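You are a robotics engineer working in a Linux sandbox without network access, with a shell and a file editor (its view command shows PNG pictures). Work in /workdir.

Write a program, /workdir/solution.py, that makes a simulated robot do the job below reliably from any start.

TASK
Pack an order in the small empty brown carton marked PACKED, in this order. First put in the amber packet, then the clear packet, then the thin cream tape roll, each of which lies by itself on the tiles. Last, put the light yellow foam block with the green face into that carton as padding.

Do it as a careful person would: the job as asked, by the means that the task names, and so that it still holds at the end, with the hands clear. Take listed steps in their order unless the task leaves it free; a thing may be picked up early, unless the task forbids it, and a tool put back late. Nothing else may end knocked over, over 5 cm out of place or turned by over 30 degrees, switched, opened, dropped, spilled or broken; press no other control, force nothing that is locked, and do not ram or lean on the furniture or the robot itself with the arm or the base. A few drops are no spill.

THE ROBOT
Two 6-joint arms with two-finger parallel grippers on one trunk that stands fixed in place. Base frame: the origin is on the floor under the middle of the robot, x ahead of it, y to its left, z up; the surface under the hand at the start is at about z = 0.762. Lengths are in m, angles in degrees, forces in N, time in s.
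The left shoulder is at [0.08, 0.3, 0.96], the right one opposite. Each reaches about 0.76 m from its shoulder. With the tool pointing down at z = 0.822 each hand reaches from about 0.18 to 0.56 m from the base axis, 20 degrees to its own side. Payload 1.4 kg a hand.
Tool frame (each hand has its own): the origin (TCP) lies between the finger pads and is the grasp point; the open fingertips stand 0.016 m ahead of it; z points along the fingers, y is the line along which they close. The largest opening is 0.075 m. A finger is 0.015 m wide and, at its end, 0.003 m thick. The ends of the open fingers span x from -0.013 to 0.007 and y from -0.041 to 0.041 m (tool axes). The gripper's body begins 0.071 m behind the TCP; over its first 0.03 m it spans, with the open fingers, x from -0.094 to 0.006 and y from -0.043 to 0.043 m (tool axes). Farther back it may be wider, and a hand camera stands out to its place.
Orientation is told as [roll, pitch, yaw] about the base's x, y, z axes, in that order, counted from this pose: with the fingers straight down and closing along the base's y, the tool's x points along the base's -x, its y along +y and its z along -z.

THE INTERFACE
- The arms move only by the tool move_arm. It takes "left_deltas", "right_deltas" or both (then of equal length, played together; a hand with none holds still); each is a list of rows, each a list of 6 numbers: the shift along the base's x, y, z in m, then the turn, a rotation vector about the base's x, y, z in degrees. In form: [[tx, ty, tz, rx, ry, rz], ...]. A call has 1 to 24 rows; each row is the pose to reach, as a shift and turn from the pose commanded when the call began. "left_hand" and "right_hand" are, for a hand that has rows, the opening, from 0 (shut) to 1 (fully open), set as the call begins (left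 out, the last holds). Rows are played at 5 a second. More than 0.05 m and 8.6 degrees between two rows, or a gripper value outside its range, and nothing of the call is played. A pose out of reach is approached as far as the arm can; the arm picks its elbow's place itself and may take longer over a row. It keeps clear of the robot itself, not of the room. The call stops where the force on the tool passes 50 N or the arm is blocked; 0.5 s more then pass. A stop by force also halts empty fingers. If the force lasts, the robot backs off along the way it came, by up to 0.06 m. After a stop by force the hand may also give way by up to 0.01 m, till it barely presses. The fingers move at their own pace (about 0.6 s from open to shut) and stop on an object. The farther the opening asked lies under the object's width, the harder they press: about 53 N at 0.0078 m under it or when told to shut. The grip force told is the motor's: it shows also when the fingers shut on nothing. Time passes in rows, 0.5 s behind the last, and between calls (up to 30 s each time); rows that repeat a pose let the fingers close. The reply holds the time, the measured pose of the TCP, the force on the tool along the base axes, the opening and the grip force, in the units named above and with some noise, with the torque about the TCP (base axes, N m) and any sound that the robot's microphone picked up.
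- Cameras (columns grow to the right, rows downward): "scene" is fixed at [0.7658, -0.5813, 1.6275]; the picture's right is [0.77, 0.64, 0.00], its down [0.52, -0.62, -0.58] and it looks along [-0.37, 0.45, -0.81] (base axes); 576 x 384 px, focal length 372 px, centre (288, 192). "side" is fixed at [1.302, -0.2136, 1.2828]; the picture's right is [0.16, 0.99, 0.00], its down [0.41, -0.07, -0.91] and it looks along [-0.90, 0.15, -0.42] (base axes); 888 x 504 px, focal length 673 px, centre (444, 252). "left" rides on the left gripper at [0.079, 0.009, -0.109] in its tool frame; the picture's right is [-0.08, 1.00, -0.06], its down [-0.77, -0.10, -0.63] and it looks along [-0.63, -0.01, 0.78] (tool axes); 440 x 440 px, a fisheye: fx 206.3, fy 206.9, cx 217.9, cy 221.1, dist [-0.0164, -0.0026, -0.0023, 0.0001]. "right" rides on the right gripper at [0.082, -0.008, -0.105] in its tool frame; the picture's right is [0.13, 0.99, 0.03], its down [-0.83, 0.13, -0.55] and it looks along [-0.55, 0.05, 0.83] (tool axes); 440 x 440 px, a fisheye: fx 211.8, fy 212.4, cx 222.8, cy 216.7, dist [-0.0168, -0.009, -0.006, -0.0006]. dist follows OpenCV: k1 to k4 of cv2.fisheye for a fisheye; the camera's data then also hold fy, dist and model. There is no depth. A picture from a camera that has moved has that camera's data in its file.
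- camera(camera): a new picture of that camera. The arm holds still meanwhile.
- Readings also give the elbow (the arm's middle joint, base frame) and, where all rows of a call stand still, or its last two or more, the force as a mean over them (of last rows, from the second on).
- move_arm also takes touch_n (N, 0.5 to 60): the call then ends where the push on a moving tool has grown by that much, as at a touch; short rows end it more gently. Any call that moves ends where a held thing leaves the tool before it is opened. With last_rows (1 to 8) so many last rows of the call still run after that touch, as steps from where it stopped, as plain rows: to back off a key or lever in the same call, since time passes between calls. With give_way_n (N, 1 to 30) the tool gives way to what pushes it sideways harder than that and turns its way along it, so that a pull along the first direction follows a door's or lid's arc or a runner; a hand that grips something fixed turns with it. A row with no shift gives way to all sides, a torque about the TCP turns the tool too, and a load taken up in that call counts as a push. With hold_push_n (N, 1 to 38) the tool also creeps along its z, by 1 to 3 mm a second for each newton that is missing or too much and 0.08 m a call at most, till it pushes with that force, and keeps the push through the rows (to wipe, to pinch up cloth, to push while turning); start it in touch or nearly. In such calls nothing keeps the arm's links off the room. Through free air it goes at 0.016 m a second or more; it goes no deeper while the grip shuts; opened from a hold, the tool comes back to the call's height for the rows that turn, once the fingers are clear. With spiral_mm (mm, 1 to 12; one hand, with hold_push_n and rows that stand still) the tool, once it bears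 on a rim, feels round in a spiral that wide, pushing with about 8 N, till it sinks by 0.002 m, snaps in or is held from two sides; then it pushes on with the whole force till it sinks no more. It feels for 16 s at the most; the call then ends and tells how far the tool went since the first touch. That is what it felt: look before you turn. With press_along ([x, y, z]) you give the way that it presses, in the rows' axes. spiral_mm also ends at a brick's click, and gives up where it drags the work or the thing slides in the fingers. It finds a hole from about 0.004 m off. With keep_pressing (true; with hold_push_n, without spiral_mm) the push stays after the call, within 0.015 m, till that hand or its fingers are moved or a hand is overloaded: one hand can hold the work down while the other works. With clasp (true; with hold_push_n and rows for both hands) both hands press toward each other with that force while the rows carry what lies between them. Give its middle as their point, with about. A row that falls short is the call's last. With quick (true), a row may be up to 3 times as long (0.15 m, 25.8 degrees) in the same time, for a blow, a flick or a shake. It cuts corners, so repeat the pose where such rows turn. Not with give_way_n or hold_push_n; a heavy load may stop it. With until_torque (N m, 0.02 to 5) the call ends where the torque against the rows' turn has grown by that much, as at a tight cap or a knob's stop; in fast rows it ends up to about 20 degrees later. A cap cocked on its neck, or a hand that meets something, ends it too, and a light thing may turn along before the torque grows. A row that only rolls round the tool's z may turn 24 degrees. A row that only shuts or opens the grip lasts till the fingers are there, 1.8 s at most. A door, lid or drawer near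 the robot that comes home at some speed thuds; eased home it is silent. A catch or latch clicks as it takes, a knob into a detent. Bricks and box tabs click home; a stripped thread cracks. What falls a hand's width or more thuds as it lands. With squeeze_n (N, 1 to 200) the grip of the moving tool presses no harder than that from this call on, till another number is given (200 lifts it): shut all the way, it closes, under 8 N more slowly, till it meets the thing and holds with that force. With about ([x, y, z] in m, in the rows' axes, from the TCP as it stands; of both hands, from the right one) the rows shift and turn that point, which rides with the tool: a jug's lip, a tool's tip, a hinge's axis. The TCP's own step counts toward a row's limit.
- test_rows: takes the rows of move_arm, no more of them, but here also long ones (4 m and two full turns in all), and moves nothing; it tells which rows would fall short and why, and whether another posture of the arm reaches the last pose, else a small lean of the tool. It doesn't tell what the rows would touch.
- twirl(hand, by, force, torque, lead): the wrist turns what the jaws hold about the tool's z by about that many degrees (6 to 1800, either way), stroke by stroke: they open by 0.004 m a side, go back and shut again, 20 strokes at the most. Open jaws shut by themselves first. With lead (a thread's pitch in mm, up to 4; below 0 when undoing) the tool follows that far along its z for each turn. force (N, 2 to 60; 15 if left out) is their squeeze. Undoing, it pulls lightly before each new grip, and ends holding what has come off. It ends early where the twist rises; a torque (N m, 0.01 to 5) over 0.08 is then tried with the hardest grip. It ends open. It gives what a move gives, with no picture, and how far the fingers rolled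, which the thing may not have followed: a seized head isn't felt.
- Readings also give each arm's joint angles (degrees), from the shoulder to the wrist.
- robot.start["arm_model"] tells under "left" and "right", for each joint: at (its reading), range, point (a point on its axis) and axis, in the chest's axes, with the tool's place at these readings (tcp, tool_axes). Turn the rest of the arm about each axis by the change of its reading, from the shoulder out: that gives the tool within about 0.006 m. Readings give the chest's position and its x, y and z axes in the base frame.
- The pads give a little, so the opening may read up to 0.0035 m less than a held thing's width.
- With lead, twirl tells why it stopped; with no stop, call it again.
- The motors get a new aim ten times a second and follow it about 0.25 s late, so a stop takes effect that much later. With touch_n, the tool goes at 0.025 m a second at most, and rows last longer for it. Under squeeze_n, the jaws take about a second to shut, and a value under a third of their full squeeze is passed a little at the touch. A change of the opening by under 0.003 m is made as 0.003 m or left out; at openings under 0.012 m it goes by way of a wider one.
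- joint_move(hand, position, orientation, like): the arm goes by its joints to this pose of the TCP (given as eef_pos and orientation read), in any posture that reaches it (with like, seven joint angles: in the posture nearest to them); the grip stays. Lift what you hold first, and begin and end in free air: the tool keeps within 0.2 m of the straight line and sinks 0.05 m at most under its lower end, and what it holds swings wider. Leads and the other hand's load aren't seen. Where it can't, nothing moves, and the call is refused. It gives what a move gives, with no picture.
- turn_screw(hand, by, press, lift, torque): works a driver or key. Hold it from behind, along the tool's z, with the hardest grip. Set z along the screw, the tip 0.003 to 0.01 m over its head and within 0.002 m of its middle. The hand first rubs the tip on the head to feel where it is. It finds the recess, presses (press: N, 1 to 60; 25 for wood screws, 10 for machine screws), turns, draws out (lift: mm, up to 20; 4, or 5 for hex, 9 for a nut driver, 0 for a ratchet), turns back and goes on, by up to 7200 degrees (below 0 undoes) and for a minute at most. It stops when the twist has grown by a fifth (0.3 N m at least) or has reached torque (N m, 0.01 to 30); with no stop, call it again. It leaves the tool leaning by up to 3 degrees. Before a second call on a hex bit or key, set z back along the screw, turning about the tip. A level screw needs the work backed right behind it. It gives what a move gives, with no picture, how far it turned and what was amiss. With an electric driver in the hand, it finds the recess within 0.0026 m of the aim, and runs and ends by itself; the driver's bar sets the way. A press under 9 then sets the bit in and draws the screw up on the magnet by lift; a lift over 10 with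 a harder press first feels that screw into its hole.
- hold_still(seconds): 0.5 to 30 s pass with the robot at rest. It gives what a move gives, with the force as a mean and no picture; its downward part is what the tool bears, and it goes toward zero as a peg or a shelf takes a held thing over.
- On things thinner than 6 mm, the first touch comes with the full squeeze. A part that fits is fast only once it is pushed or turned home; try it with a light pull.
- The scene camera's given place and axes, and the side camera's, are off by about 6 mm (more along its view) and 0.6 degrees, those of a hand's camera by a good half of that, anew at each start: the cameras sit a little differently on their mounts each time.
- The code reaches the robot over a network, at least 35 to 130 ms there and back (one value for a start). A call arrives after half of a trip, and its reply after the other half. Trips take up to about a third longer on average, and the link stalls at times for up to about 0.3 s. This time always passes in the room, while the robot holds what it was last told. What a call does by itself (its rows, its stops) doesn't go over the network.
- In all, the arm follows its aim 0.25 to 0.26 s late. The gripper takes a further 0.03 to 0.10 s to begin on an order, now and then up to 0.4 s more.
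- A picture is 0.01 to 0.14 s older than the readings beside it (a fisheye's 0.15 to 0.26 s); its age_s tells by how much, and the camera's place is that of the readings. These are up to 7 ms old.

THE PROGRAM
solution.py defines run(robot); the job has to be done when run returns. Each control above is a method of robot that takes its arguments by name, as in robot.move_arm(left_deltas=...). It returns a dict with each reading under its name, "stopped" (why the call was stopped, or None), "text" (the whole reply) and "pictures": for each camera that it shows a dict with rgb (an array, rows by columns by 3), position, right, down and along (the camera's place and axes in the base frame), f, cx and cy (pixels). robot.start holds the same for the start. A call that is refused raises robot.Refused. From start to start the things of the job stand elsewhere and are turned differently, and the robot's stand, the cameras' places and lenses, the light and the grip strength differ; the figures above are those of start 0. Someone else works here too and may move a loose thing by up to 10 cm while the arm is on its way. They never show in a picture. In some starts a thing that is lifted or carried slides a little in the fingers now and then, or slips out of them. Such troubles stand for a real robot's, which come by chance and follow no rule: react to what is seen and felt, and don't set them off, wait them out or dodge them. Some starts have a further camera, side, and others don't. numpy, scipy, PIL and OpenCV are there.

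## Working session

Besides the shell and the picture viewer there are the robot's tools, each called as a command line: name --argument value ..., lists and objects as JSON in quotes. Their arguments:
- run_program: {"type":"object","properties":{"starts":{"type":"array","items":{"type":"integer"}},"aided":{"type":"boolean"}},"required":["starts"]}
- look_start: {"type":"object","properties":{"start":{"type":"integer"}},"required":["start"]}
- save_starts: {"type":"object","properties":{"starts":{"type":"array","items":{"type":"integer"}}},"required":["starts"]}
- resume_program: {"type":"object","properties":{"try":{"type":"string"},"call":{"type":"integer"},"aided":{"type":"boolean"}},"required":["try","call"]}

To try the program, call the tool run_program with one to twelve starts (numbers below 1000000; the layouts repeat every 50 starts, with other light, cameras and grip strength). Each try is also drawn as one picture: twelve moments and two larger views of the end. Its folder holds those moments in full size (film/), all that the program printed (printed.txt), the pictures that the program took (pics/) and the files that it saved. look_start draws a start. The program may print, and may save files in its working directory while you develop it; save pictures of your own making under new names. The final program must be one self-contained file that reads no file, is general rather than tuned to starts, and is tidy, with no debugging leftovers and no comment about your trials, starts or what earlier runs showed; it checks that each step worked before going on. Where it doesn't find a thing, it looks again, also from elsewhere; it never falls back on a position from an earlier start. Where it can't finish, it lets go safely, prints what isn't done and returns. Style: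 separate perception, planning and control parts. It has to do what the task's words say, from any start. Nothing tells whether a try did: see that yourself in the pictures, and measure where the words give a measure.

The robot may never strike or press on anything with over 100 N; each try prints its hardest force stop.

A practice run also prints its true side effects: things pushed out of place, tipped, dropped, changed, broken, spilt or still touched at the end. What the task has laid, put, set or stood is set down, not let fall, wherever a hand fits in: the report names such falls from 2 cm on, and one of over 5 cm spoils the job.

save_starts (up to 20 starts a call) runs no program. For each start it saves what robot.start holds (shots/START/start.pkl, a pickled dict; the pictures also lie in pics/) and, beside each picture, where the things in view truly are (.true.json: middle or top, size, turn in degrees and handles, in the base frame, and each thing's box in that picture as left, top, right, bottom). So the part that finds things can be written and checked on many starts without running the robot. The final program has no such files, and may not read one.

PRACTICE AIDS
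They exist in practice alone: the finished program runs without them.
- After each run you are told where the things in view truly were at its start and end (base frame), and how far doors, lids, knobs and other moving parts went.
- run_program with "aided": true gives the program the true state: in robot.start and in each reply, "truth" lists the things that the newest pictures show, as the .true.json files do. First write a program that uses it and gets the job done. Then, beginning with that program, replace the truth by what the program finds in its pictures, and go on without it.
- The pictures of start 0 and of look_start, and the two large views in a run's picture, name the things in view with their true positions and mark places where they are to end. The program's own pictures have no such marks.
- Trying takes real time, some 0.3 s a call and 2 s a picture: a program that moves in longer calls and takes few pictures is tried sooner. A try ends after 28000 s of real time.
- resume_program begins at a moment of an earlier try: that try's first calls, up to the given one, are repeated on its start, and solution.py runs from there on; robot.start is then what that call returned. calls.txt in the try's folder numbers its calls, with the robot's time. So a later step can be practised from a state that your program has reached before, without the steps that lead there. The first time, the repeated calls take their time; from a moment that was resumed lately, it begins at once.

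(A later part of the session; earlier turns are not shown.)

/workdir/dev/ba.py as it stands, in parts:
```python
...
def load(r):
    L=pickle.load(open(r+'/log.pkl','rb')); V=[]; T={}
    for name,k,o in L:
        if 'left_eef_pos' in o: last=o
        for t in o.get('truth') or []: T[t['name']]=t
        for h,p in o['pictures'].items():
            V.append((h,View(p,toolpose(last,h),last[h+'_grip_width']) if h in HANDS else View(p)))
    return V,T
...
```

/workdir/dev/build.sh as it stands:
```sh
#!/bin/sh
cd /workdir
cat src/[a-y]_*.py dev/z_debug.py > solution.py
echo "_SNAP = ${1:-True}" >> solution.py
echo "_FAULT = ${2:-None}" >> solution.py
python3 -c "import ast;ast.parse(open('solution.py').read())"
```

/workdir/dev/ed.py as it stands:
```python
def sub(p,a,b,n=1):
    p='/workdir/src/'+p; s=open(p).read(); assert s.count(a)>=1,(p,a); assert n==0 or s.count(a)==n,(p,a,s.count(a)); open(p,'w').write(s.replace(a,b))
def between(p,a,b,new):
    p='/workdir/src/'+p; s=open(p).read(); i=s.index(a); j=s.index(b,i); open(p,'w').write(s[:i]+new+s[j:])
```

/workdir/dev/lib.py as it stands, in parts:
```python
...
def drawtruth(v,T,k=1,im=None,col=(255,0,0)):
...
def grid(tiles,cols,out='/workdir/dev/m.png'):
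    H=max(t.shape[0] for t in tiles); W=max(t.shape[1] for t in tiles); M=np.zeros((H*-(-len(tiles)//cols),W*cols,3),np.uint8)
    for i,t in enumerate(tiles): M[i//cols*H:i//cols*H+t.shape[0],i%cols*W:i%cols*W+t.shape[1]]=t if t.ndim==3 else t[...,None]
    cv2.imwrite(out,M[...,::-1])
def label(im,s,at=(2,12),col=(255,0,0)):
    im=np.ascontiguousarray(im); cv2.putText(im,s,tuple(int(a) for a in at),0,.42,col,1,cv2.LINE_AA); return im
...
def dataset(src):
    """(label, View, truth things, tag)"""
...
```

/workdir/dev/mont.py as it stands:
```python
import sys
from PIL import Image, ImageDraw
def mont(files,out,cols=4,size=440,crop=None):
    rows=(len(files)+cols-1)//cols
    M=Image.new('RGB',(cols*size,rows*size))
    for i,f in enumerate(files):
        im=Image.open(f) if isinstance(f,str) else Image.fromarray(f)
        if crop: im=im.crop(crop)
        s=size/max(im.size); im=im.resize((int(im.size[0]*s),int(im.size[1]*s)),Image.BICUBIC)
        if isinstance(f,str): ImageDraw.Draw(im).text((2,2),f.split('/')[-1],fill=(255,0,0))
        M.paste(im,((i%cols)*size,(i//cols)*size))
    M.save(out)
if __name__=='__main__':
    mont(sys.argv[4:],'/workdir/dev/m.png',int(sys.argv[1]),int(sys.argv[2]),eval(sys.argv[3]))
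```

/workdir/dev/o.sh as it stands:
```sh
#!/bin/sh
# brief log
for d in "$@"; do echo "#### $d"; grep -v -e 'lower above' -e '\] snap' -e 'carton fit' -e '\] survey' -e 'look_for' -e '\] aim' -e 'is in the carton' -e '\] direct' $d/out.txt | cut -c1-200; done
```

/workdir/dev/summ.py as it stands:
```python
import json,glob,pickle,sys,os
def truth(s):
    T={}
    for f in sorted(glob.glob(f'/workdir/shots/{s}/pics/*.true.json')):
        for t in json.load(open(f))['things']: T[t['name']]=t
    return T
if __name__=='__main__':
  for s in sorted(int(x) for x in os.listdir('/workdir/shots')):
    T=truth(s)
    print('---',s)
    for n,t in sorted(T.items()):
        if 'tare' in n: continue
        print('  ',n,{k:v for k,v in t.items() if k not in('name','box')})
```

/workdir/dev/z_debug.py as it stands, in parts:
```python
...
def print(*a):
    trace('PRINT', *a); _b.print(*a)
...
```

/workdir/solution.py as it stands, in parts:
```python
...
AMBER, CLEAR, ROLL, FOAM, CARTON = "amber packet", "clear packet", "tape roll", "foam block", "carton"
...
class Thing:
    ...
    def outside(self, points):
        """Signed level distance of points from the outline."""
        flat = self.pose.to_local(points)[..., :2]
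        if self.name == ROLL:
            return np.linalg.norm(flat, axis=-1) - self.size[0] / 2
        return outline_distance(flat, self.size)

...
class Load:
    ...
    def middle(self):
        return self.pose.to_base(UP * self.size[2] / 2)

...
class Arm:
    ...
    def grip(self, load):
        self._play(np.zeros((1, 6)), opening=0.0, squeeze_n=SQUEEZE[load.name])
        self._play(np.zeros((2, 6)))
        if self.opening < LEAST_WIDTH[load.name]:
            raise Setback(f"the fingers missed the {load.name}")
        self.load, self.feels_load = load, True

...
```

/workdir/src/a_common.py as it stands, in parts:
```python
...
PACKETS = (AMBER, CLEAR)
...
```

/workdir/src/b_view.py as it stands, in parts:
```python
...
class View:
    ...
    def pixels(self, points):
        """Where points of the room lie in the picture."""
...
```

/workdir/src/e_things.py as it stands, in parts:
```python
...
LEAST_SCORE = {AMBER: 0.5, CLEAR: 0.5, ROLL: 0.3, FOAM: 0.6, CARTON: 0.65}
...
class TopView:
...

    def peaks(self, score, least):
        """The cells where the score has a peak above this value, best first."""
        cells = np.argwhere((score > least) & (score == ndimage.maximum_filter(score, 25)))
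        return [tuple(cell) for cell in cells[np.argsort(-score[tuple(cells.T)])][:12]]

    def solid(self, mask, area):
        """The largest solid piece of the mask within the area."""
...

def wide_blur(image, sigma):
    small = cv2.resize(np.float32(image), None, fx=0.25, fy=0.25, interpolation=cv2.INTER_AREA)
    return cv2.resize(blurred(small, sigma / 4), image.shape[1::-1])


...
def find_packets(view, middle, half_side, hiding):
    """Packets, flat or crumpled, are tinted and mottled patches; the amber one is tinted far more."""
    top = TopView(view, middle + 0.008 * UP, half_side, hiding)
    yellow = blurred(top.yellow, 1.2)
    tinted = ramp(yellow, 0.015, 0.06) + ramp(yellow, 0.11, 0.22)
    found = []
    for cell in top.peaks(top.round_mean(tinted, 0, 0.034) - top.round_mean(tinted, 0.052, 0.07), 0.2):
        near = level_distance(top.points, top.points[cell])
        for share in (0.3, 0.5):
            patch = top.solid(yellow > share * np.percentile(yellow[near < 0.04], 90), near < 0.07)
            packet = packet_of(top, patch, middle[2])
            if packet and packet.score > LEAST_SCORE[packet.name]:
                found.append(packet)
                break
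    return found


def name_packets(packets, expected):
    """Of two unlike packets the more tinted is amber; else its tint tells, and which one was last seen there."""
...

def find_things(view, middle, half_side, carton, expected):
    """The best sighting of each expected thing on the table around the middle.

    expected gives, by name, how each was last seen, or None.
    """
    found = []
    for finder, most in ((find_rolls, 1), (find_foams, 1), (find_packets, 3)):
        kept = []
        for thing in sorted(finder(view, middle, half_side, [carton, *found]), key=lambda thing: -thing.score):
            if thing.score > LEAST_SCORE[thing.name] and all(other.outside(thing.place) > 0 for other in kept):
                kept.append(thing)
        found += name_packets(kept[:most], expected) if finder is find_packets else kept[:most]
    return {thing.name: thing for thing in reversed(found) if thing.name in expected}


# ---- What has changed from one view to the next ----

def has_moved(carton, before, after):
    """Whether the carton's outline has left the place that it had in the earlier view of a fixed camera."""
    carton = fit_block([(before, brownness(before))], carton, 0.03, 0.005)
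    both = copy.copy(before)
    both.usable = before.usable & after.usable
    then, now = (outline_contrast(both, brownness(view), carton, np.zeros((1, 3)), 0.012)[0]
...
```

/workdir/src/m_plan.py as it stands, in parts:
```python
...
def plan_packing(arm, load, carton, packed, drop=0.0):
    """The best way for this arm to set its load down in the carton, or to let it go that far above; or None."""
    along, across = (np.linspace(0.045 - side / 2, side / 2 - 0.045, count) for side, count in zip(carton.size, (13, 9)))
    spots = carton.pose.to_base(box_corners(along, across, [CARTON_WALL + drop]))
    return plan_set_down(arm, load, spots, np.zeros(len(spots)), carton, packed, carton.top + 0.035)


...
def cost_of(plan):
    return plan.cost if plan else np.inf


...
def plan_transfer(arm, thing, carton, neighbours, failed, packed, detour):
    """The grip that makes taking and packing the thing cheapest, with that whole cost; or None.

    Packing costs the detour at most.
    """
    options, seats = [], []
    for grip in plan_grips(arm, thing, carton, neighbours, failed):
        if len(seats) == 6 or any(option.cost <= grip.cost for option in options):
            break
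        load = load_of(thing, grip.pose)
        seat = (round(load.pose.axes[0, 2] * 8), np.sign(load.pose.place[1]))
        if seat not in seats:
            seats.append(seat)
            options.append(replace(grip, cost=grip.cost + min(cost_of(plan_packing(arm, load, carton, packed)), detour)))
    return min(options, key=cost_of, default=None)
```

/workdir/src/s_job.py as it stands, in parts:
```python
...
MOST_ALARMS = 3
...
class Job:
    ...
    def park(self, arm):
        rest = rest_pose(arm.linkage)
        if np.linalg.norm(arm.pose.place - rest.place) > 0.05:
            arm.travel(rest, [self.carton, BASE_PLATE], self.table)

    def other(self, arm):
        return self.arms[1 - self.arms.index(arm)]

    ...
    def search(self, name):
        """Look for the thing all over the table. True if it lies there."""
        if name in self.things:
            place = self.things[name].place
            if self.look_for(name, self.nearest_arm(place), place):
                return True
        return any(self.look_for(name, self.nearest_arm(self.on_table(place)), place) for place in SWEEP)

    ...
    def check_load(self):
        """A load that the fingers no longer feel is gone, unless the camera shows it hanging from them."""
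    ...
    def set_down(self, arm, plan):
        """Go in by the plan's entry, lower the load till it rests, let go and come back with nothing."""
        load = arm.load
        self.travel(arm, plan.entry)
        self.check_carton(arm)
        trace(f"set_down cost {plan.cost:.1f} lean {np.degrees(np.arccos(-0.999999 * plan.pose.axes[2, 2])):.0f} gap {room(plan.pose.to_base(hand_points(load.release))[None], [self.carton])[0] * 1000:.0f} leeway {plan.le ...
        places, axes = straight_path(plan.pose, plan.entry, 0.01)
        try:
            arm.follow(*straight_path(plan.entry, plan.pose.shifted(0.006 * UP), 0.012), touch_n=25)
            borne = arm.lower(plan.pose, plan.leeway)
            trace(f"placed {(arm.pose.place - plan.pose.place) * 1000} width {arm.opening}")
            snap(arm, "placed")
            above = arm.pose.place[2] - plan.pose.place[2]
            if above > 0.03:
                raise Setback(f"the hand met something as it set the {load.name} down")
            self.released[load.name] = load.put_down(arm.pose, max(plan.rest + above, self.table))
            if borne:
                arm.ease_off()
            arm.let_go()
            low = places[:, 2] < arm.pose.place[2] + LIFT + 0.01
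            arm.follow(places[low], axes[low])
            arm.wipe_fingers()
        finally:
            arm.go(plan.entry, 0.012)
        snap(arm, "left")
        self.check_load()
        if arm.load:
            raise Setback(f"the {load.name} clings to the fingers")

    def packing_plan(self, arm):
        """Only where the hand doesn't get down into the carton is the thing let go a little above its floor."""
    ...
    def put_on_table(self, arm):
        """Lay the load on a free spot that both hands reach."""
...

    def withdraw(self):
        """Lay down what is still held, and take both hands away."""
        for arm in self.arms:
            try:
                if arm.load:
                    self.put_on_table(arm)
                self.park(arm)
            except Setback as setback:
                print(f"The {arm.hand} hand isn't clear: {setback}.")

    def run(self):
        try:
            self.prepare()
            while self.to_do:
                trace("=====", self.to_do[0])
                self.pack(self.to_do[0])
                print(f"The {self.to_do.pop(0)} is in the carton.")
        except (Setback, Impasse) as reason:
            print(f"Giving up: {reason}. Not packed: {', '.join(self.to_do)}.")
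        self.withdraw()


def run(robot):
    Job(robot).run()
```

```bash
cd /workdir/dev; time python3 t_find.py 01 016 2>&1 | cut -c1-900
```

```text
== amber packet 97 4
    e 1.192 1.414 2.640 4.860 12.812 18.856 27.107
    dy 0.018 0.030 0.220 1.009 4.421 63.741 87.195
    sc 0.509 0.541 0.700 1.000 1.000 1.000 1.000
    right 1.000 1.000 1.000 1.000 1.000 1.000 1.000
  FALSE 16/16ri132 [0.36, -0.03] sc 0.901 right 1.000
  FALSE 16/19ri178 [0.39, 0.03] sc 0.882 right 1.000
  FALSE 16/19ri175 [0.42, 0.01] sc 0.586 right 1.000
  FALSE 16/16ri129 [0.38, -0.05] sc 0.559 right 1.000
  WEAK of 77 [('16/19sc16', 0.58), ('16/9sc64', 0.67)]
== clear packet 155 14
    e 0.721 2.504 3.216 6.636 16.675 22.374 39.518
    dy 0.000 0.000 0.127 1.379 5.543 37.444 84.437
    sc 0.515 0.611 0.687 1.000 1.000 1.000 1.000
    right 1.000 1.000 1.000 1.000 1.000 1.000 1.000
  FALSE 16/52ri177 [0.46, 0.04] sc 0.887 right 0.000
  FALSE 16/52ri180 [0.43, 0.07] sc 0.882 right 0.000
  FALSE 16/17ri136 [0.34, 0.07] sc 0.872 right 0.000
  FALSE 16/9ri178 [0.37, -0.15] sc 0.855 right 0.000
  FALSE 16/18ri138 [0.37, -0.01] sc 0.818 right 0.000
  FALSE 16/52ri8 [0.42, 0.01] sc 0.815 right 1.000
  FALSE 16/9ri181 [0.36, -0.12] sc 0.775 right 0.000
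  FALSE 16/9sc165 [0.32, -0.02] sc 0.721 right 0.000
  FALSE 16/18ri141 [0.39, -0.04] sc 0.667 right 0.000
  FALSE 16/52si156 [0.36, 0.01] sc 0.553 right 0.000
  WEAK of 108 [('16/15sc15', 0.0), ('16/16sc16', 0.0), ('16/19sc16', 0.0), ('16/52sc15', 0.0), ('16/9si4', 0.0), ('16/9si109', 0.0)]
real	3m21.980s
user	6m17.539s
sys	0m5.736s
```

```bash
cd /workdir/dev; cat t_false.py; cat > t_tags.py <<'E'
from lib import *
R,M=pickle.load(open('find.pkl','rb'))
for r in R:
    if r['e']>=45 and r['sc']>.5 and r['name'] in PACKETS:
        import re
        m=re.match(r'(\d+)/(\d+)([a-z]+)(\d+)',r['view'])
        if not m: print(r['view']); continue
        L=pickle.load(open(f'/workdir/runs/0{m[1]}_start{m[2]}/log.pkl','rb'))
        print(r['view'],r['p'],round(r['sc'],2),round(r['e']),L[int(m[4])][1].get('stack')[-5:])
E
python3 t_tags.py
```

```text
from lib import *
R,M=pickle.load(open('find.pkl','rb'))
B=sorted([r for r in R if r['name'] in PACKETS and r['e']>=45],key=lambda b:-b['sc'])[:int(sys.argv[1])]
want={}
for b in B: want.setdefault(b['view'],[]).append(b)
tiles=[]
for f in sorted(glob.glob('cache/*.pkl')):
    src=os.path.basename(f)[:-4]; src=int(src) if src.isdigit() else src
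    for n,v,T,tag in dataset(src):
        for b in want.get(n,[]):
            st=np.arange(-.08,.08,.001); P=np.r_[b['p'],.765]+np.stack([*np.meshgrid(st,st),np.zeros((160,160))],-1)
            tiles.append((b['sc'],label(sample(v.rgb,v.pixels(P)).astype(np.uint8),n+' %.2f'%b['sc'])))
grid([t for _,t in sorted(tiles,key=lambda t:-t[0])],10)
16/16ri129 [0.38, -0.05] 0.56 188 ['advance', 'pick', 'sees_load', '_view', 'picture']
16/16ri132 [0.36, -0.03] 0.9 222 ['advance', 'pick', 'sees_load', '_view', 'picture']
16/17ri136 [0.34, 0.07] 0.87 189 ['advance', 'pick', 'sees_load', '_view', 'picture']
16/18si4 [0.3, -0.02] 0.5 152 ['run', 'run', 'prepare', 'survey', 'picture']
16/18si63 [0.3, -0.02] 0.5 152 ['run', 'pack', 'has_arrived', 'survey', 'picture']
16/18si118 [0.3, -0.02] 0.5 286 ['run', 'pack', 'has_arrived', 'survey', 'picture']
16/18ri138 [0.37, -0.01] 0.82 224 ['advance', 'pick', 'sees_load', '_view', 'picture']
16/18ri141 [0.39, -0.04] 0.67 196 ['advance', 'pick', 'sees_load', '_view', 'picture']
16/19ri175 [0.42, 0.01] 0.59 176 ['advance', 'pick', 'sees_load', '_view', 'picture']
16/19ri178 [0.39, 0.03] 0.88 213 ['advance', 'pick', 'sees_load', '_view', 'picture']
16/52ri8 [0.42, 0.01] 0.81 165 ['prepare', 'look_at_carton', 'look', '_view', 'picture']
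16/52si105 [0.36, 0.01] 0.54 161 ['run', 'pack', 'has_arrived', 'survey', 'picture']
16/52si156 [0.36, 0.01] 0.55 265 ['run', 'pack', 'has_arrived', 'survey', 'picture']
16/52ri177 [0.46, 0.04] 0.89 192 ['advance', 'pick', 'sees_load', '_view', 'picture']
16/52ri180 [0.43, 0.07] 0.88 234 ['advance', 'pick', 'sees_load', '_view', 'picture']
16/9sc165 [0.32, -0.02] 0.72 253 ['pack', 'advance', 'pick', 'check_carton', 'picture']
16/9ri178 [0.37, -0.15] 0.86 178 ['advance', 'pick', 'sees_load', '_view', 'picture']
16/9ri181 [0.36, -0.12] 0.77 192 ['advance', 'pick', 'sees_load', '_view', 'picture']
```

```bash
cd /workdir/dev; cat > t_at.py <<'E'
from lib import *
import re
tiles=[]
for a in sys.argv[1:]:
    view,x,y=a.split(',')
    m=re.match(r'(\d+)/(\d+)([a-z]+)(\d+)',view)
    for n,v,T,tag in dataset(f'0{m[1]}_start{m[2]}'):
        if n==view:
            im=drawtruth(v,T); p=v.pixels(np.array([float(x),float(y),.765]))
            cv2.circle(im,tuple(int(c) for c in p),25,(0,0,255),1)
            if im.shape[1]>600: im=im[:440,max(0,int(p[0])-220):][:,:440]
            tiles.append(label(im,n))
grid(tiles,3)
E
python3 t_at.py 16/52ri8,.42,.01 16/52si105,.36,.01 16/18si4,.3,-.02 16/9sc165,.32,-.02 16/52ri177,.46,.04
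```

```text
(no output)
```

View /workdir/dev/m.png

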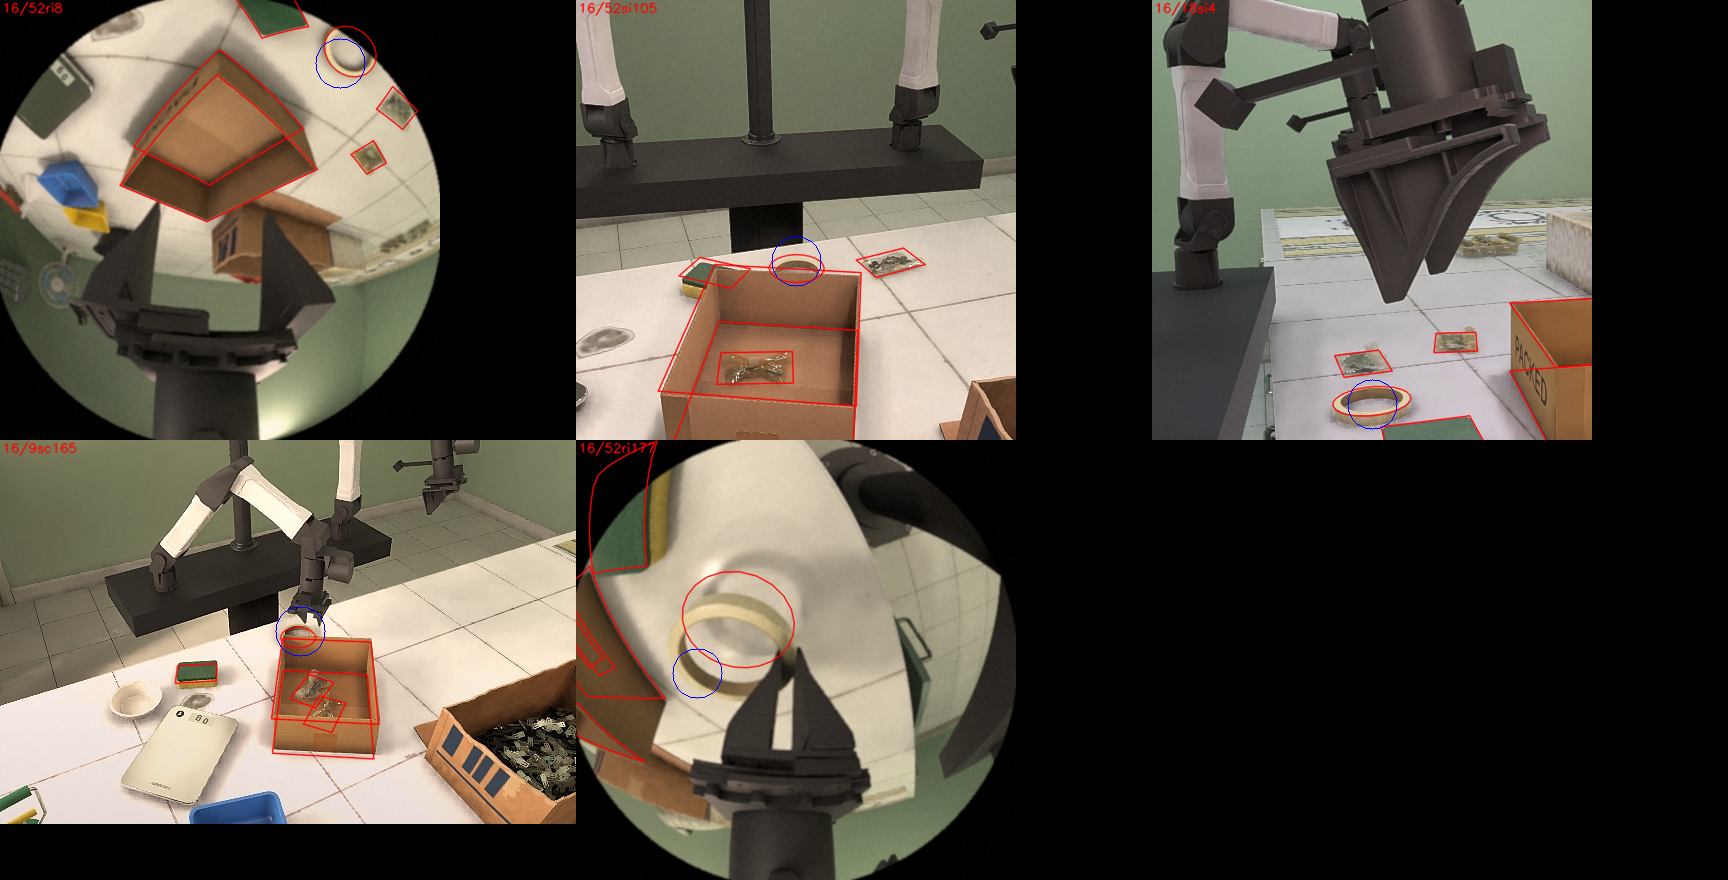

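```bash
cd /workdir; python3 - <<'E'
import sys
sys.path.insert(0,'dev')
from ed import *
between('e_things.py','def find_things(','# ---- What has changed','''def find_things(view, middle, half_side, carton, expected):
    """The best sighting of each expected thing on the table around the middle.

    expected gives, by name, how each was last seen, or None. A part of the roll can look like a packet.
    """
    def best(finder, hiding, most):
        kept = []
        for thing in sorted(finder(view, middle, half_side, [carton, *hiding]), key=lambda thing: -thing.score):
            if thing.score > LEAST_SCORE[thing.name] and all(other.outside(thing.place) > 0 for other in kept):
                kept.append(thing)
        return kept[:most]

    rolls = best(find_rolls, [], 1)
    foams = best(find_foams, rolls, 1)
    unseen_roll = None if rolls else expected.get(ROLL)
    packets = [packet for packet in best(find_packets, rolls + foams, 3)
               if not unseen_roll or unseen_roll.outside(packet.place) > 0]
    found = rolls + foams + name_packets(packets, expected)
    return {thing.name: thing for thing in reversed(found) if thing.name in expected}


''')
sub('s_job.py','''            try:
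                if arm.load:
                    self.put_on_table(arm)
''','''            try:
                self.check_load()
                if arm.load:
                    self.put_on_table(arm)
''')
E
cat > dev/final.py <<'E'
"""Build the final solution.py: the sources without the development lines."""
import ast, glob, re, sys
text = ''.join(open(f).read() for f in sorted(glob.glob('/workdir/src/[a-y]_*.py')))
text = ''.join(l for l in text.splitlines(True) if not re.match(r'\s*(trace|snap)\(', l))
tree = ast.parse(text)
assert not re.search(r'trace|snap|_SNAP|truth|open\(', text)
open(sys.argv[1] if len(sys.argv) > 1 else '/workdir/solution.py', 'w').write(text)
for i, l in enumerate(text.splitlines(), 1):
    if len(l) > 120: print('long', i, len(l), l.strip()[:60])
    if l != l.rstrip(): print('trailing', i)
words = re.findall(r'[A-Za-z_]\w*', text)
for node in ast.walk(tree):
    if isinstance(node, (ast.FunctionDef, ast.ClassDef)) and words.count(node.name) < 2 and not node.name.startswith('__'): print('unused def', node.name)
    if isinstance(node, ast.FunctionDef):
        stores = {n.id for n in ast.walk(node) if isinstance(n, ast.Name) and isinstance(n.ctx, ast.Store)} | {a.arg for a in node.args.args}
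        loads = {n.id for n in ast.walk(node) if isinstance(n, ast.Name) and isinstance(n.ctx, ast.Load)}
        if stores - loads - {'_'}: print('unused local', node.name, stores - loads - {'_'})
for node in tree.body:
    if isinstance(node, ast.Assign):
        for n in ast.walk(node.targets[0]):
            if isinstance(n, ast.Name) and words.count(n.id) < 2: print('unused constant', n.id)
    if isinstance(node, (ast.Import, ast.ImportFrom)):
        for a in node.names:
            if words.count(a.asname or a.name) < 2: print('unused import', a.name)
stores = {n.attr for n in ast.walk(tree) if isinstance(n, ast.Attribute) and isinstance(n.ctx, ast.Store)}
loads = {n.attr for n in ast.walk(tree) if isinstance(n, ast.Attribute) and isinstance(n.ctx, ast.Load)}
print('unused attributes', stores - loads)
print(len(text.splitlines()), 'lines', '\n\n\n\n' in text)
E
python3 dev/final.py /tmp/final.py
```

```text
long 1132 121 along, across = (np.linspace(0.045 - side / 2, side / 2 - 0.
long 1182 121 options.append(replace(grip, cost=grip.cost + min(cost_of(pl
unused local peaks {'self'}
unused attributes set()
1744 lines False
```

```bash
cd /workdir; python3 - <<'E'
import sys
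sys.path.insert(0,'dev')
from ed import *
between('s_job.py','    def withdraw(self):','    def run(self):','''    def withdraw(self):
        """Lay down what is still held, and take both hands away."""
        for _ in range(MOST_ALARMS + 2):
            try:
                self.check_load()
                if self.holder:
                    self.put_on_table(self.holder)
                for arm in self.arms:
                    self.park(arm)
                return
            except Setback as setback:
                print(f"Trying again: {setback}.")
        print("The hands aren't clear.")

''')
sub('m_plan.py','''    along, across = (np.linspace(0.045 - side / 2, side / 2 - 0.045, count) for side, count in zip(carton.size, (13, 9)))
''','''    along, across = (np.linspace(-1, 1, count) * (side / 2 - 0.045) for side, count in zip(carton.size, (13, 9)))
''')
sub('m_plan.py','''            options.append(replace(grip, cost=grip.cost + min(cost_of(plan_packing(arm, load, carton, packed)), detour)))
''','''            packing = min(cost_of(plan_packing(arm, load, carton, packed)), detour)
            options.append(replace(grip, cost=grip.cost + packing))
''')
sub('e_things.py','''    def peaks(self, score, least):
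        """The cells where the score has a peak above this value, best first."""
        cells = np.argwhere((score > least) & (score == ndimage.maximum_filter(score, 25)))
        return [tuple(cell) for cell in cells[np.argsort(-score[tuple(cells.T)])][:12]]

''','')
sub('e_things.py','''def wide_blur(image, sigma):''','''def peaks(score, least):
    """The cells where the score has a peak above this value, best first."""
    cells = np.argwhere((score > least) & (score == ndimage.maximum_filter(score, 25)))
    return [tuple(cell) for cell in cells[np.argsort(-score[tuple(cells.T)])][:12]]


def wide_blur(image, sigma):''')
sub('e_things.py','top.peaks(','peaks(',3)
E
python3 dev/final.py /tmp/final.py; dev/build.sh False; tail -3 solution.py
```

```text
unused attributes set()
1749 lines False
        _pickle.dump(_LOG, open('log.pkl', 'wb'))
_SNAP = False
_FAULT = None
```

run_program --starts '[55,60,64,51,56,57]' --aided true

```text
start 55: the program ran to its end; ended at 391 s after 226 calls; force stops 0; side effects: none; picture: runs/018_start55/film.png
truly, at the start (base frame, m): amber tab packet middle [0.527, 0.15, 0.776], turned -88.0 degrees; dispatch carton middle [0.608, -0.13, 0.818], turned -90.0 degrees; clear tab packet middle [0.388, 0.117, 0.776], turned -77.0 degrees; spare tape roll middle [0.366, -0.051, 0.775], turned -85.0 degrees; sponge middle [0.375, -0.315, 0.784]; white counting dish middle [0.316, -0.491, 0.784], turned -134.0 degrees; kitchen scale middle [0.632, -0.528, 0.777], turned -31.0 degrees; kitchen scale tare button middle [0.64, -0.625, 0.788], slid to -0.0 (shut 0.0, open 0.002); carton flap middle [0.807, 0.163, 0.77], turned to -0.1 degrees (shut 0.0, open 80.0)
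truly, at the end (base frame, m): amber tab packet middle [0.607, -0.107, 0.778]; dispatch carton middle [0.607, -0.129, 0.818], turned -90.0 degrees; clear tab packet middle [0.598, -0.101, 0.785]; spare tape roll middle [0.6, -0.116, 0.795], turned 138.0 degrees; sponge middle [0.593, -0.101, 0.82], turned 20.0 degrees; white counting dish middle [0.316, -0.491, 0.784], turned -134.0 degrees; kitchen scale middle [0.632, -0.528, 0.777], turned -31.0 degrees
truly, parts that move: kitchen scale tare button slides from 0 (shut) to 2 (open) mm: -0 at the start, -0 to -0 on the way, -0 at the end; carton flap turns from 0 (shut) to 80 (open) degrees: -0.1 at the start, -0.1 to -0.1 on the way, -0.1 at the end; yellow magnet release bar slides from 0 (shut) to 32 (open) mm: -0 at the start, -0 to -0 on the way, -0 at the end; top right drawer slides from 0 (shut) to 380 (open) mm: 74.9 at the start, 74.9 to 74.9 on the way, 74.9 at the end
The amber packet is in the carton.
Trying again: the clear packet isn't where it was.
The clear packet is in the carton.
The tape roll is in the carton.
The foam block is in the carton.

start 60: the program ran to its end; ended at 372 s after 228 calls; force stops 0; side effects: none; picture: runs/018_start60/film.png
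truly, at the start (base frame, m): amber tab packet middle [0.537, 0.089, 0.764], turned -103.0 degrees; dispatch carton middle [0.57, -0.259, 0.806], turned -90.0 degrees; clear tab packet middle [0.363, 0.063, 0.764], turned -95.0 degrees; spare tape roll middle [0.342, -0.089, 0.763], turned -114.0 degrees; sponge middle [0.269, -0.257, 0.772]; white counting dish middle [0.343, -0.532, 0.771], turned -83.0 degrees; kitchen scale middle [0.589, -0.535, 0.765], turned -79.0 degrees; kitchen scale tare button middle [0.52, -0.607, 0.775], slid to -0.0 (shut 0.0, open 0.002)
truly, at the end (base frame, m): amber tab packet middle [0.533, -0.239, 0.766]; dispatch carton middle [0.568, -0.26, 0.806], turned -90.0 degrees; clear tab packet middle [0.567, -0.316, 0.765]; spare tape roll middle [0.558, -0.305, 0.772], turned -163.0 degrees; sponge middle [0.57, -0.291, 0.796], turned 84.0 degrees; white counting dish middle [0.343, -0.532, 0.771], turned -83.0 degrees; kitchen scale tare button middle [0.52, -0.607, 0.775], slid to -0.0 (shut 0.0, open 0.002); kitchen scale middle [0.589, -0.535, 0.765], turned -79.0 degrees
truly, parts that move: kitchen scale tare button slides from 0 (shut) to 2 (open) mm: -0 at the start, -0 to -0 on the way, -0 at the end; carton flap turns from 0 (shut) to 80 (open) degrees: -0.1 at the start, -0.1 to -0.1 on the way, -0.1 at the end; right goods cupboard door turns from 0 (shut) to 100 (open) degrees: 9.1 at the start, 9.1 to 9.1 on the way, 9.1 at the end
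The amber packet is in the carton.
The clear packet is in the carton.
The tape roll is in the carton.
The foam block is in the carton.

start 64: the program ran to its end; ended at 311 s after 184 calls; force stops 0; side effects: none; picture: runs/018_start64/film.png
truly, at the start (base frame, m): amber tab packet middle [0.622, 0.263, 0.77], turned -81.0 degrees; dispatch carton middle [0.684, -0.064, 0.811], turned -56.0 degrees; clear tab packet middle [0.482, 0.211, 0.77], turned -77.0 degrees; spare tape roll middle [0.45, 0.04, 0.768], turned -87.0 degrees; sponge middle [0.409, -0.199, 0.777]; white counting dish middle [0.434, -0.346, 0.777], turned -87.0 degrees; kitchen scale tare button middle [0.644, -0.407, 0.78], slid to -0.0 (shut 0.0, open 0.002); kitchen scale middle [0.722, -0.342, 0.77], turned -84.0 degrees; top right drawer middle [0.54, -0.555, 0.55], slid to 0.0 (shut 0.0, open 0.38)
truly, at the end (base frame, m): amber tab packet middle [0.685, -0.027, 0.772]; dispatch carton middle [0.684, -0.064, 0.811], turned -56.0 degrees; clear tab packet middle [0.676, -0.026, 0.782]; spare tape roll middle [0.678, -0.061, 0.79], turned -172.0 degrees; sponge middle [0.627, -0.044, 0.805], turned 26.0 degrees; white counting dish middle [0.434, -0.346, 0.777], turned -87.0 degrees
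truly, parts that move: kitchen scale tare button slides from 0 (shut) to 2 (open) mm: -0 at the start, -0 to -0 on the way, -0 at the end; top right drawer slides from 0 (shut) to 380 (open) mm: 0 at the start, 0 to 0 on the way, 0 at the end; carton flap turns from 0 (shut) to 80 (open) degrees: -0.1 at the start, -0.1 to -0.1 on the way, -0.1 at the end; right goods cupboard door turns from 0 (shut) to 100 (open) degrees: 19.6 at the start, 19.6 to 19.6 on the way, 19.6 at the end
The amber packet is in the carton.
The clear packet is in the carton.
The tape roll is in the carton.
The foam block is in the carton.

start 51: the program ran to its end; ended at 327 s after 188 calls; force stops 0; side effects: none; picture: runs/018_start51/film.png
truly, at the start (base frame, m): amber tab packet middle [0.567, 0.228, 0.774], turned -109.0 degrees; dispatch carton middle [0.643, -0.028, 0.816], turned -21.0 degrees; clear tab packet middle [0.398, 0.19, 0.774], turned -97.0 degrees; spare tape roll middle [0.384, 0.007, 0.773], turned -79.0 degrees; sponge middle [0.405, -0.143, 0.782]; white counting dish middle [0.345, -0.436, 0.782], turned -107.0 degrees; kitchen scale middle [0.611, -0.466, 0.774], turned -37.0 degrees; kitchen scale tare button middle [0.597, -0.572, 0.784], slid to -0.0 (shut 0.0, open 0.002); carton flap middle [0.824, 0.237, 0.768], turned to -0.1 degrees (shut 0.0, open 80.0)
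truly, at the end (base frame, m): amber tab packet middle [0.652, -0.068, 0.777]; dispatch carton middle [0.643, -0.028, 0.816], turned -21.0 degrees; clear tab packet middle [0.587, -0.006, 0.776]; spare tape roll middle [0.581, -0.031, 0.783], turned -148.0 degrees; sponge middle [0.614, -0.02, 0.809], turned 149.0 degrees; white counting dish middle [0.345, -0.436, 0.782], turned -107.0 degrees; kitchen scale middle [0.611, -0.466, 0.774], turned -37.0 degrees
truly, parts that move: kitchen scale tare button slides from 0 (shut) to 2 (open) mm: -0 at the start, -0 to -0 on the way, -0 at the end; carton flap turns from 0 (shut) to 80 (open) degrees: -0.1 at the start, -0.1 to -0.1 on the way, -0.1 at the end; right goods cupboard door turns from 0 (shut) to 100 (open) degrees: 12.7 at the start, 12.7 to 12.7 on the way, 12.7 at the end
Trying again: the amber packet doesn't show under the hand.
Trying again: the amber packet isn't where it was.
The amber packet is in the carton.
The clear packet is in the carton.
The tape roll is in the carton.
The foam block is in the carton.

start 56: the program ran to its end; ended at 384 s after 221 calls; force stops 0; side effects: none; picture: runs/018_start56/film.png
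truly, at the start (base frame, m): amber tab packet middle [0.52, 0.105, 0.765], turned -112.0 degrees; dispatch carton middle [0.629, -0.175, 0.806], turned 94.0 degrees; clear tab packet middle [0.378, 0.079, 0.765], turned -81.0 degrees; spare tape roll middle [0.351, -0.078, 0.763], turned -77.0 degrees; sponge middle [0.344, -0.279, 0.772]; white counting dish middle [0.293, -0.465, 0.772], turned -101.0 degrees; kitchen scale middle [0.526, -0.527, 0.765], turned -92.0 degrees; kitchen scale tare button middle [0.44, -0.579, 0.774], slid to -0.0 (shut 0.0, open 0.002)
truly, at the end (base frame, m): amber tab packet middle [0.609, -0.195, 0.765]; dispatch carton middle [0.625, -0.176, 0.806], turned 94.0 degrees; clear tab packet middle [0.64, -0.19, 0.772]; spare tape roll middle [0.606, -0.224, 0.779], turned -64.0 degrees; sponge middle [0.608, -0.195, 0.809]; white counting dish middle [0.293, -0.465, 0.772], turned -101.0 degrees; kitchen scale tare button middle [0.44, -0.579, 0.774], slid to -0.0 (shut 0.0, open 0.002); kitchen scale middle [0.526, -0.527, 0.765], turned -92.0 degrees
truly, parts that move: kitchen scale tare button slides from 0 (shut) to 2 (open) mm: -0 at the start, -0 to -0 on the way, -0 at the end; carton flap turns from 0 (shut) to 80 (open) degrees: -0.1 at the start, -0.1 to -0.1 on the way, -0.1 at the end; right goods cupboard door turns from 0 (shut) to 100 (open) degrees: 0 at the start, 0 to 0 on the way, 0 at the end
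The amber packet is in the carton.
The clear packet is in the carton.
The tape roll is in the carton.
The foam block is in the carton.

start 57: the program ran to its end; ended at 393 s after 223 calls; force stops 0; side effects: none; picture: runs/018_start57/film.png
truly, at the start (base frame, m): amber tab packet middle [0.572, 0.124, 0.768], turned -89.0 degrees; dispatch carton middle [0.593, -0.128, 0.809], turned 132.0 degrees; clear tab packet middle [0.396, 0.111, 0.768], turned -95.0 degrees; spare tape roll middle [0.351, -0.064, 0.766], turned -116.0 degrees; sponge middle [0.32, -0.315, 0.775]; white counting dish middle [0.283, -0.501, 0.775], turned -153.0 degrees; kitchen scale middle [0.52, -0.536, 0.769], turned -42.0 degrees; kitchen scale tare button middle [0.505, -0.643, 0.779], slid to -0.0 (shut 0.0, open 0.002)
truly, at the end (base frame, m): amber tab packet middle [0.576, -0.13, 0.769]; dispatch carton middle [0.593, -0.128, 0.809], turned 132.0 degrees; clear tab packet middle [0.595, -0.142, 0.774]; spare tape roll middle [0.59, -0.135, 0.784], turned -176.0 degrees; sponge middle [0.579, -0.144, 0.807], turned 60.0 degrees; white counting dish middle [0.283, -0.501, 0.775], turned -153.0 degrees; kitchen scale middle [0.52, -0.536, 0.769], turned -42.0 degrees
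truly, parts that move: kitchen scale tare button slides from 0 (shut) to 2 (open) mm: -0 at the start, -0 to -0 on the way, -0 at the end; carton flap turns from 0 (shut) to 80 (open) degrees: -0.1 at the start, -0.1 to -0.1 on the way, -0.1 at the end; right goods cupboard door turns from 0 (shut) to 100 (open) degrees: 0 at the start, 0 to 0 on the way, 0 at the end
The amber packet is in the carton.
The clear packet is in the carton.
The tape roll is in the carton.
The foam block is in the carton.
```

View /workdir/runs/018_start55/film.png

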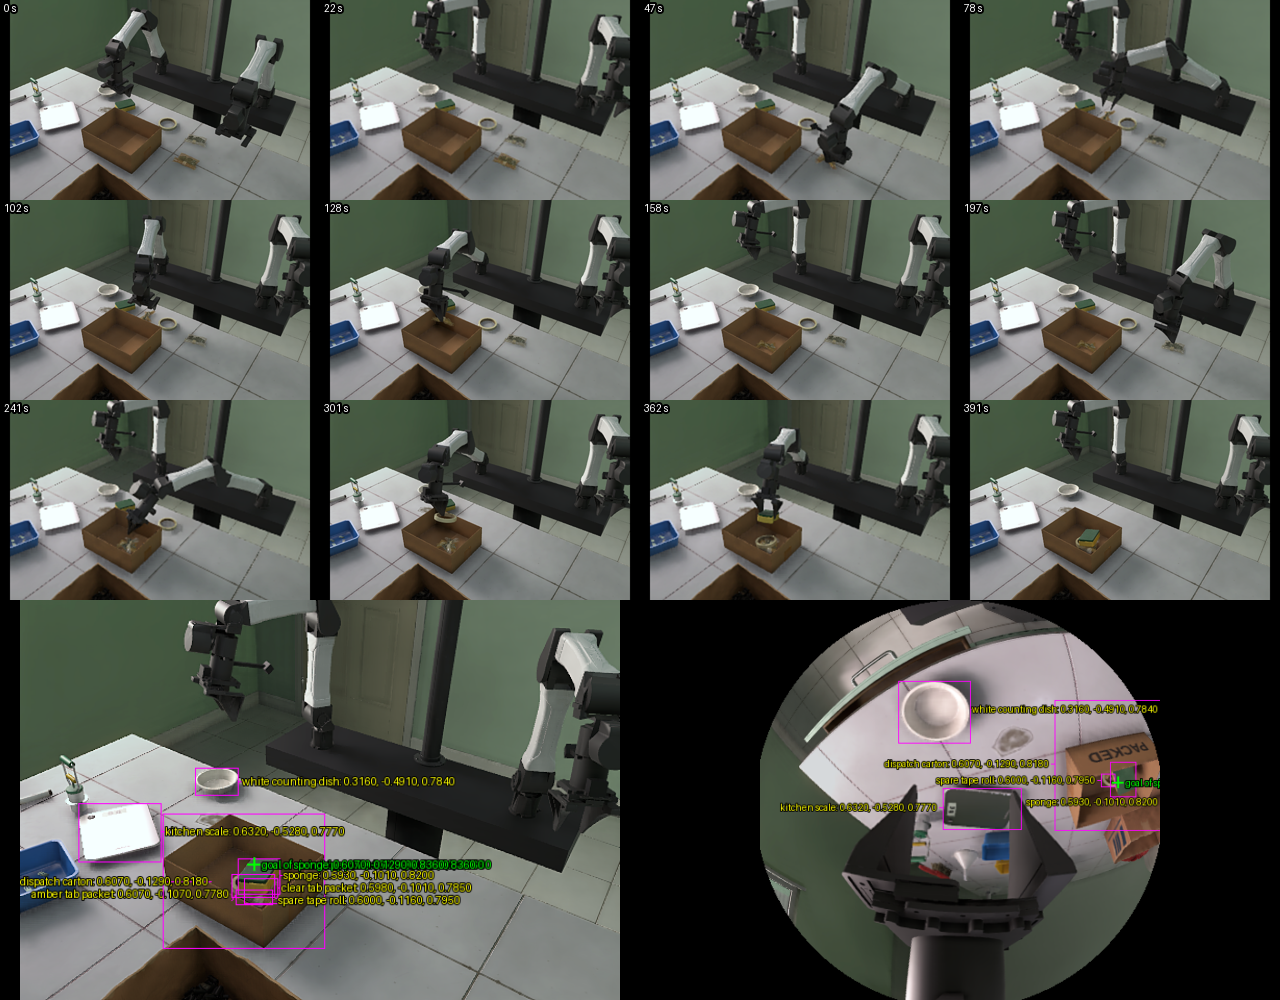

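```bash
cd /workdir; dev/o.sh runs/018_start51 | head -40; grep -n -B6 -A3 PRINT runs/018_start51/out.txt | head -40 | cut -c1-330
```

```text
#### runs/018_start51
[8 17] ===== amber packet
[8 17] choose [3.8, inf] detour 6.4
[14 33] PRINT Trying again: the amber packet doesn't show under the hand.
[14 33] choose [3.9, inf] detour 5.6
[16 40] PRINT Trying again: the amber packet isn't where it was.
[16 40] choose [9.4, inf] detour 5.6
[24 52] outline 1.00 1.00
[32 60] table 0.7627 0.7665
[32 60] touch aside [ 4.1 -7.1 -3.7]
[33 60] down <amber 0.642 0.174 0.763 y78 s0.61 err -3 -4 y-0> False
[35 67] gripped 0.002
[36 69] False
[40 76] outline 1.00 1.00
[40 76] set_down cost 3.0 lean 36 gap 19 leeway 2
[44 85] placed [ 0.4 -0.2 -5.3] width 0.002
[47 92] wiped 0.0
[53 100] felt False
[54 100] steadiness 2
[58 106] added 4.2
[58 106] ===== clear packet
[58 106] choose [2.7, 5.1] detour 6.6
[65 121] outline 1.00 1.00
[73 130] table 0.7628 0.7651
[73 130] touch aside [-0.7  0.4 -2.5]
[74 130] down <clear 0.399 0.187 0.763 y79 s0.74 err 1 -3 y-4> False
[76 136] gripped 0.0055
[77 138] False
[82 152] outline 1.00 1.00
[82 152] set_down cost 3.2 lean 30 gap 18 leeway 0
[85 159] placed [ 0.9 -0.7  1.4] width 0.0055
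[88 166] wiped 0.0
[94 174] felt False
[95 174] steadiness 1
[99 180] added 6.0
[99 180] ===== tape roll
[99 180] choose [5.3, 4.3] detour 9.5
[106 199] outline 1.00 1.00
[114 208] table 0.7629 0.7682
[114 208] touch aside [-1.3  0.  -5.4]
2-[8 17]   carton fit <carto 0.650 -0.025 0.760 y158 s0.82 err 7 3 y-1> [268.5 210.  100.1]
3-[8 17] ===== amber packet
4-[8 17] choose [3.8, inf] detour 6.4
5-[11 27]   carton fit <carto 0.644 -0.038 0.763 y158 s1.00 err 1 -10 y-1> [268.5 210.  100.1]
6-[11 27] look_for left <clear 0.418 0.186 0.762 y81 s0.99 err 20 -4 y-2> <foam  0.409 -0.126 0.760 y114 s0.70 err 4 17 y-1> <tape  0.379 0.008 0.762 y0 s0.89 err -5 1 y0> <amber 0.572 0.221 0.762 y69 s1.00 err 5 -7 y-2>
7-[13 33] aim <amber 0.572 0.222 0.762 y70 s1.00 err -36 21 y-3> miss 0.7 cost 0.5
8:[14 33] PRINT Trying again: the amber packet doesn't show under the hand.
9-[14 33] choose [3.9, inf] detour 5.6
10-[16 40]   carton fit <carto 0.645 -0.035 0.763 y159 s1.00 err 2 -7 y-0> [268.5 210.  100.1]
11-[16 40] look_for left <clear 0.416 0.185 0.762 y81 s0.94 err 18 -5 y-2> <foam  0.409 -0.126 0.760 y114 s0.70 err 4 17 y-1> <tape  0.379 0.008 0.762 y0 s0.89 err -5 1 y0> <amber 0.642 0.176 0.762 y74 s1.00 err 5 -4 y-2>
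12:[16 40] PRINT Trying again: the amber packet isn't where it was.
13-[16 40] choose [9.4, inf] detour 5.6
14-[18 43]   carton fit <carto 0.643 -0.038 0.763 y158 s0.99 err 0 -10 y-1> [268.5 210.  100.1]
15-[18 43] look_for left <clear 0.416 0.185 0.762 y81 s0.94 err 18 -5 y-2> <foam  0.409 -0.126 0.760 y114 s0.70 err 4 17 y-1> <tape  0.379 0.008 0.762 y0 s0.89 err -5 1 y0> <amber 0.640 0.174 0.763 y75 s1.00 err 3 -6 y-1>
--
37-[44 85] placed [ 0.4 -0.2 -5.3] width 0.002
38-[47 92] wiped 0.0
39-[53 100] felt False
40-[54 100] steadiness 2
41-[58 106] survey <carto 0.642 -0.019 0.764 y159 s0.97 err -1 9 y0> <clear 0.404 0.197 0.763 y85 s0.91 err 6 7 y2> <foam  0.410 -0.126 0.761 y114 s0.70 err 5 17 y-1> <tape  0.379 0.009 0.763 y0 s0.75 err -5 2 y0>
42-[58 106] added 4.2
43:[58 106] PRINT The amber packet is in the carton.
44-[58 106] ===== clear packet
45-[58 106] choose [2.7, 5.1] detour 6.6
46-[60 115]   carton fit <carto 0.647 -0.041 0.762 y158 s1.00 err 4 -13 y-1> [268.5 210.  100.1]
--
68-[85 159] placed [ 0.9 -0.7  1.4] width 0.0055
69-[88 166] wiped 0.0
70-[94 174] felt False
71-[95 174] steadiness 1
72-[99 180] survey <carto 0.642 -0.019 0.764 y159 s0.97 err -1 9 y0> <foam  0.410 -0.126 0.761 y114 s0.71 err 5 17 y-1> <tape  0.379 0.009 0.763 y0 s0.78 err -5 2 y0>
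73-[99 180] added 6.0
74:[99 180] PRINT The clear packet is in the carton.
75-[99 180] ===== tape roll
76-[99 180] choose [5.3, 4.3] detour 9.5
77-[101 194]   carton fit <carto 0.654 -0.025 0.756 y159 s0.92 err 11 3 y-0> [268.5 210.  100.1]
--
104-[133 237] eased 5.0
105-[136 242] wiped 0.0
106-[142 249] felt False
```

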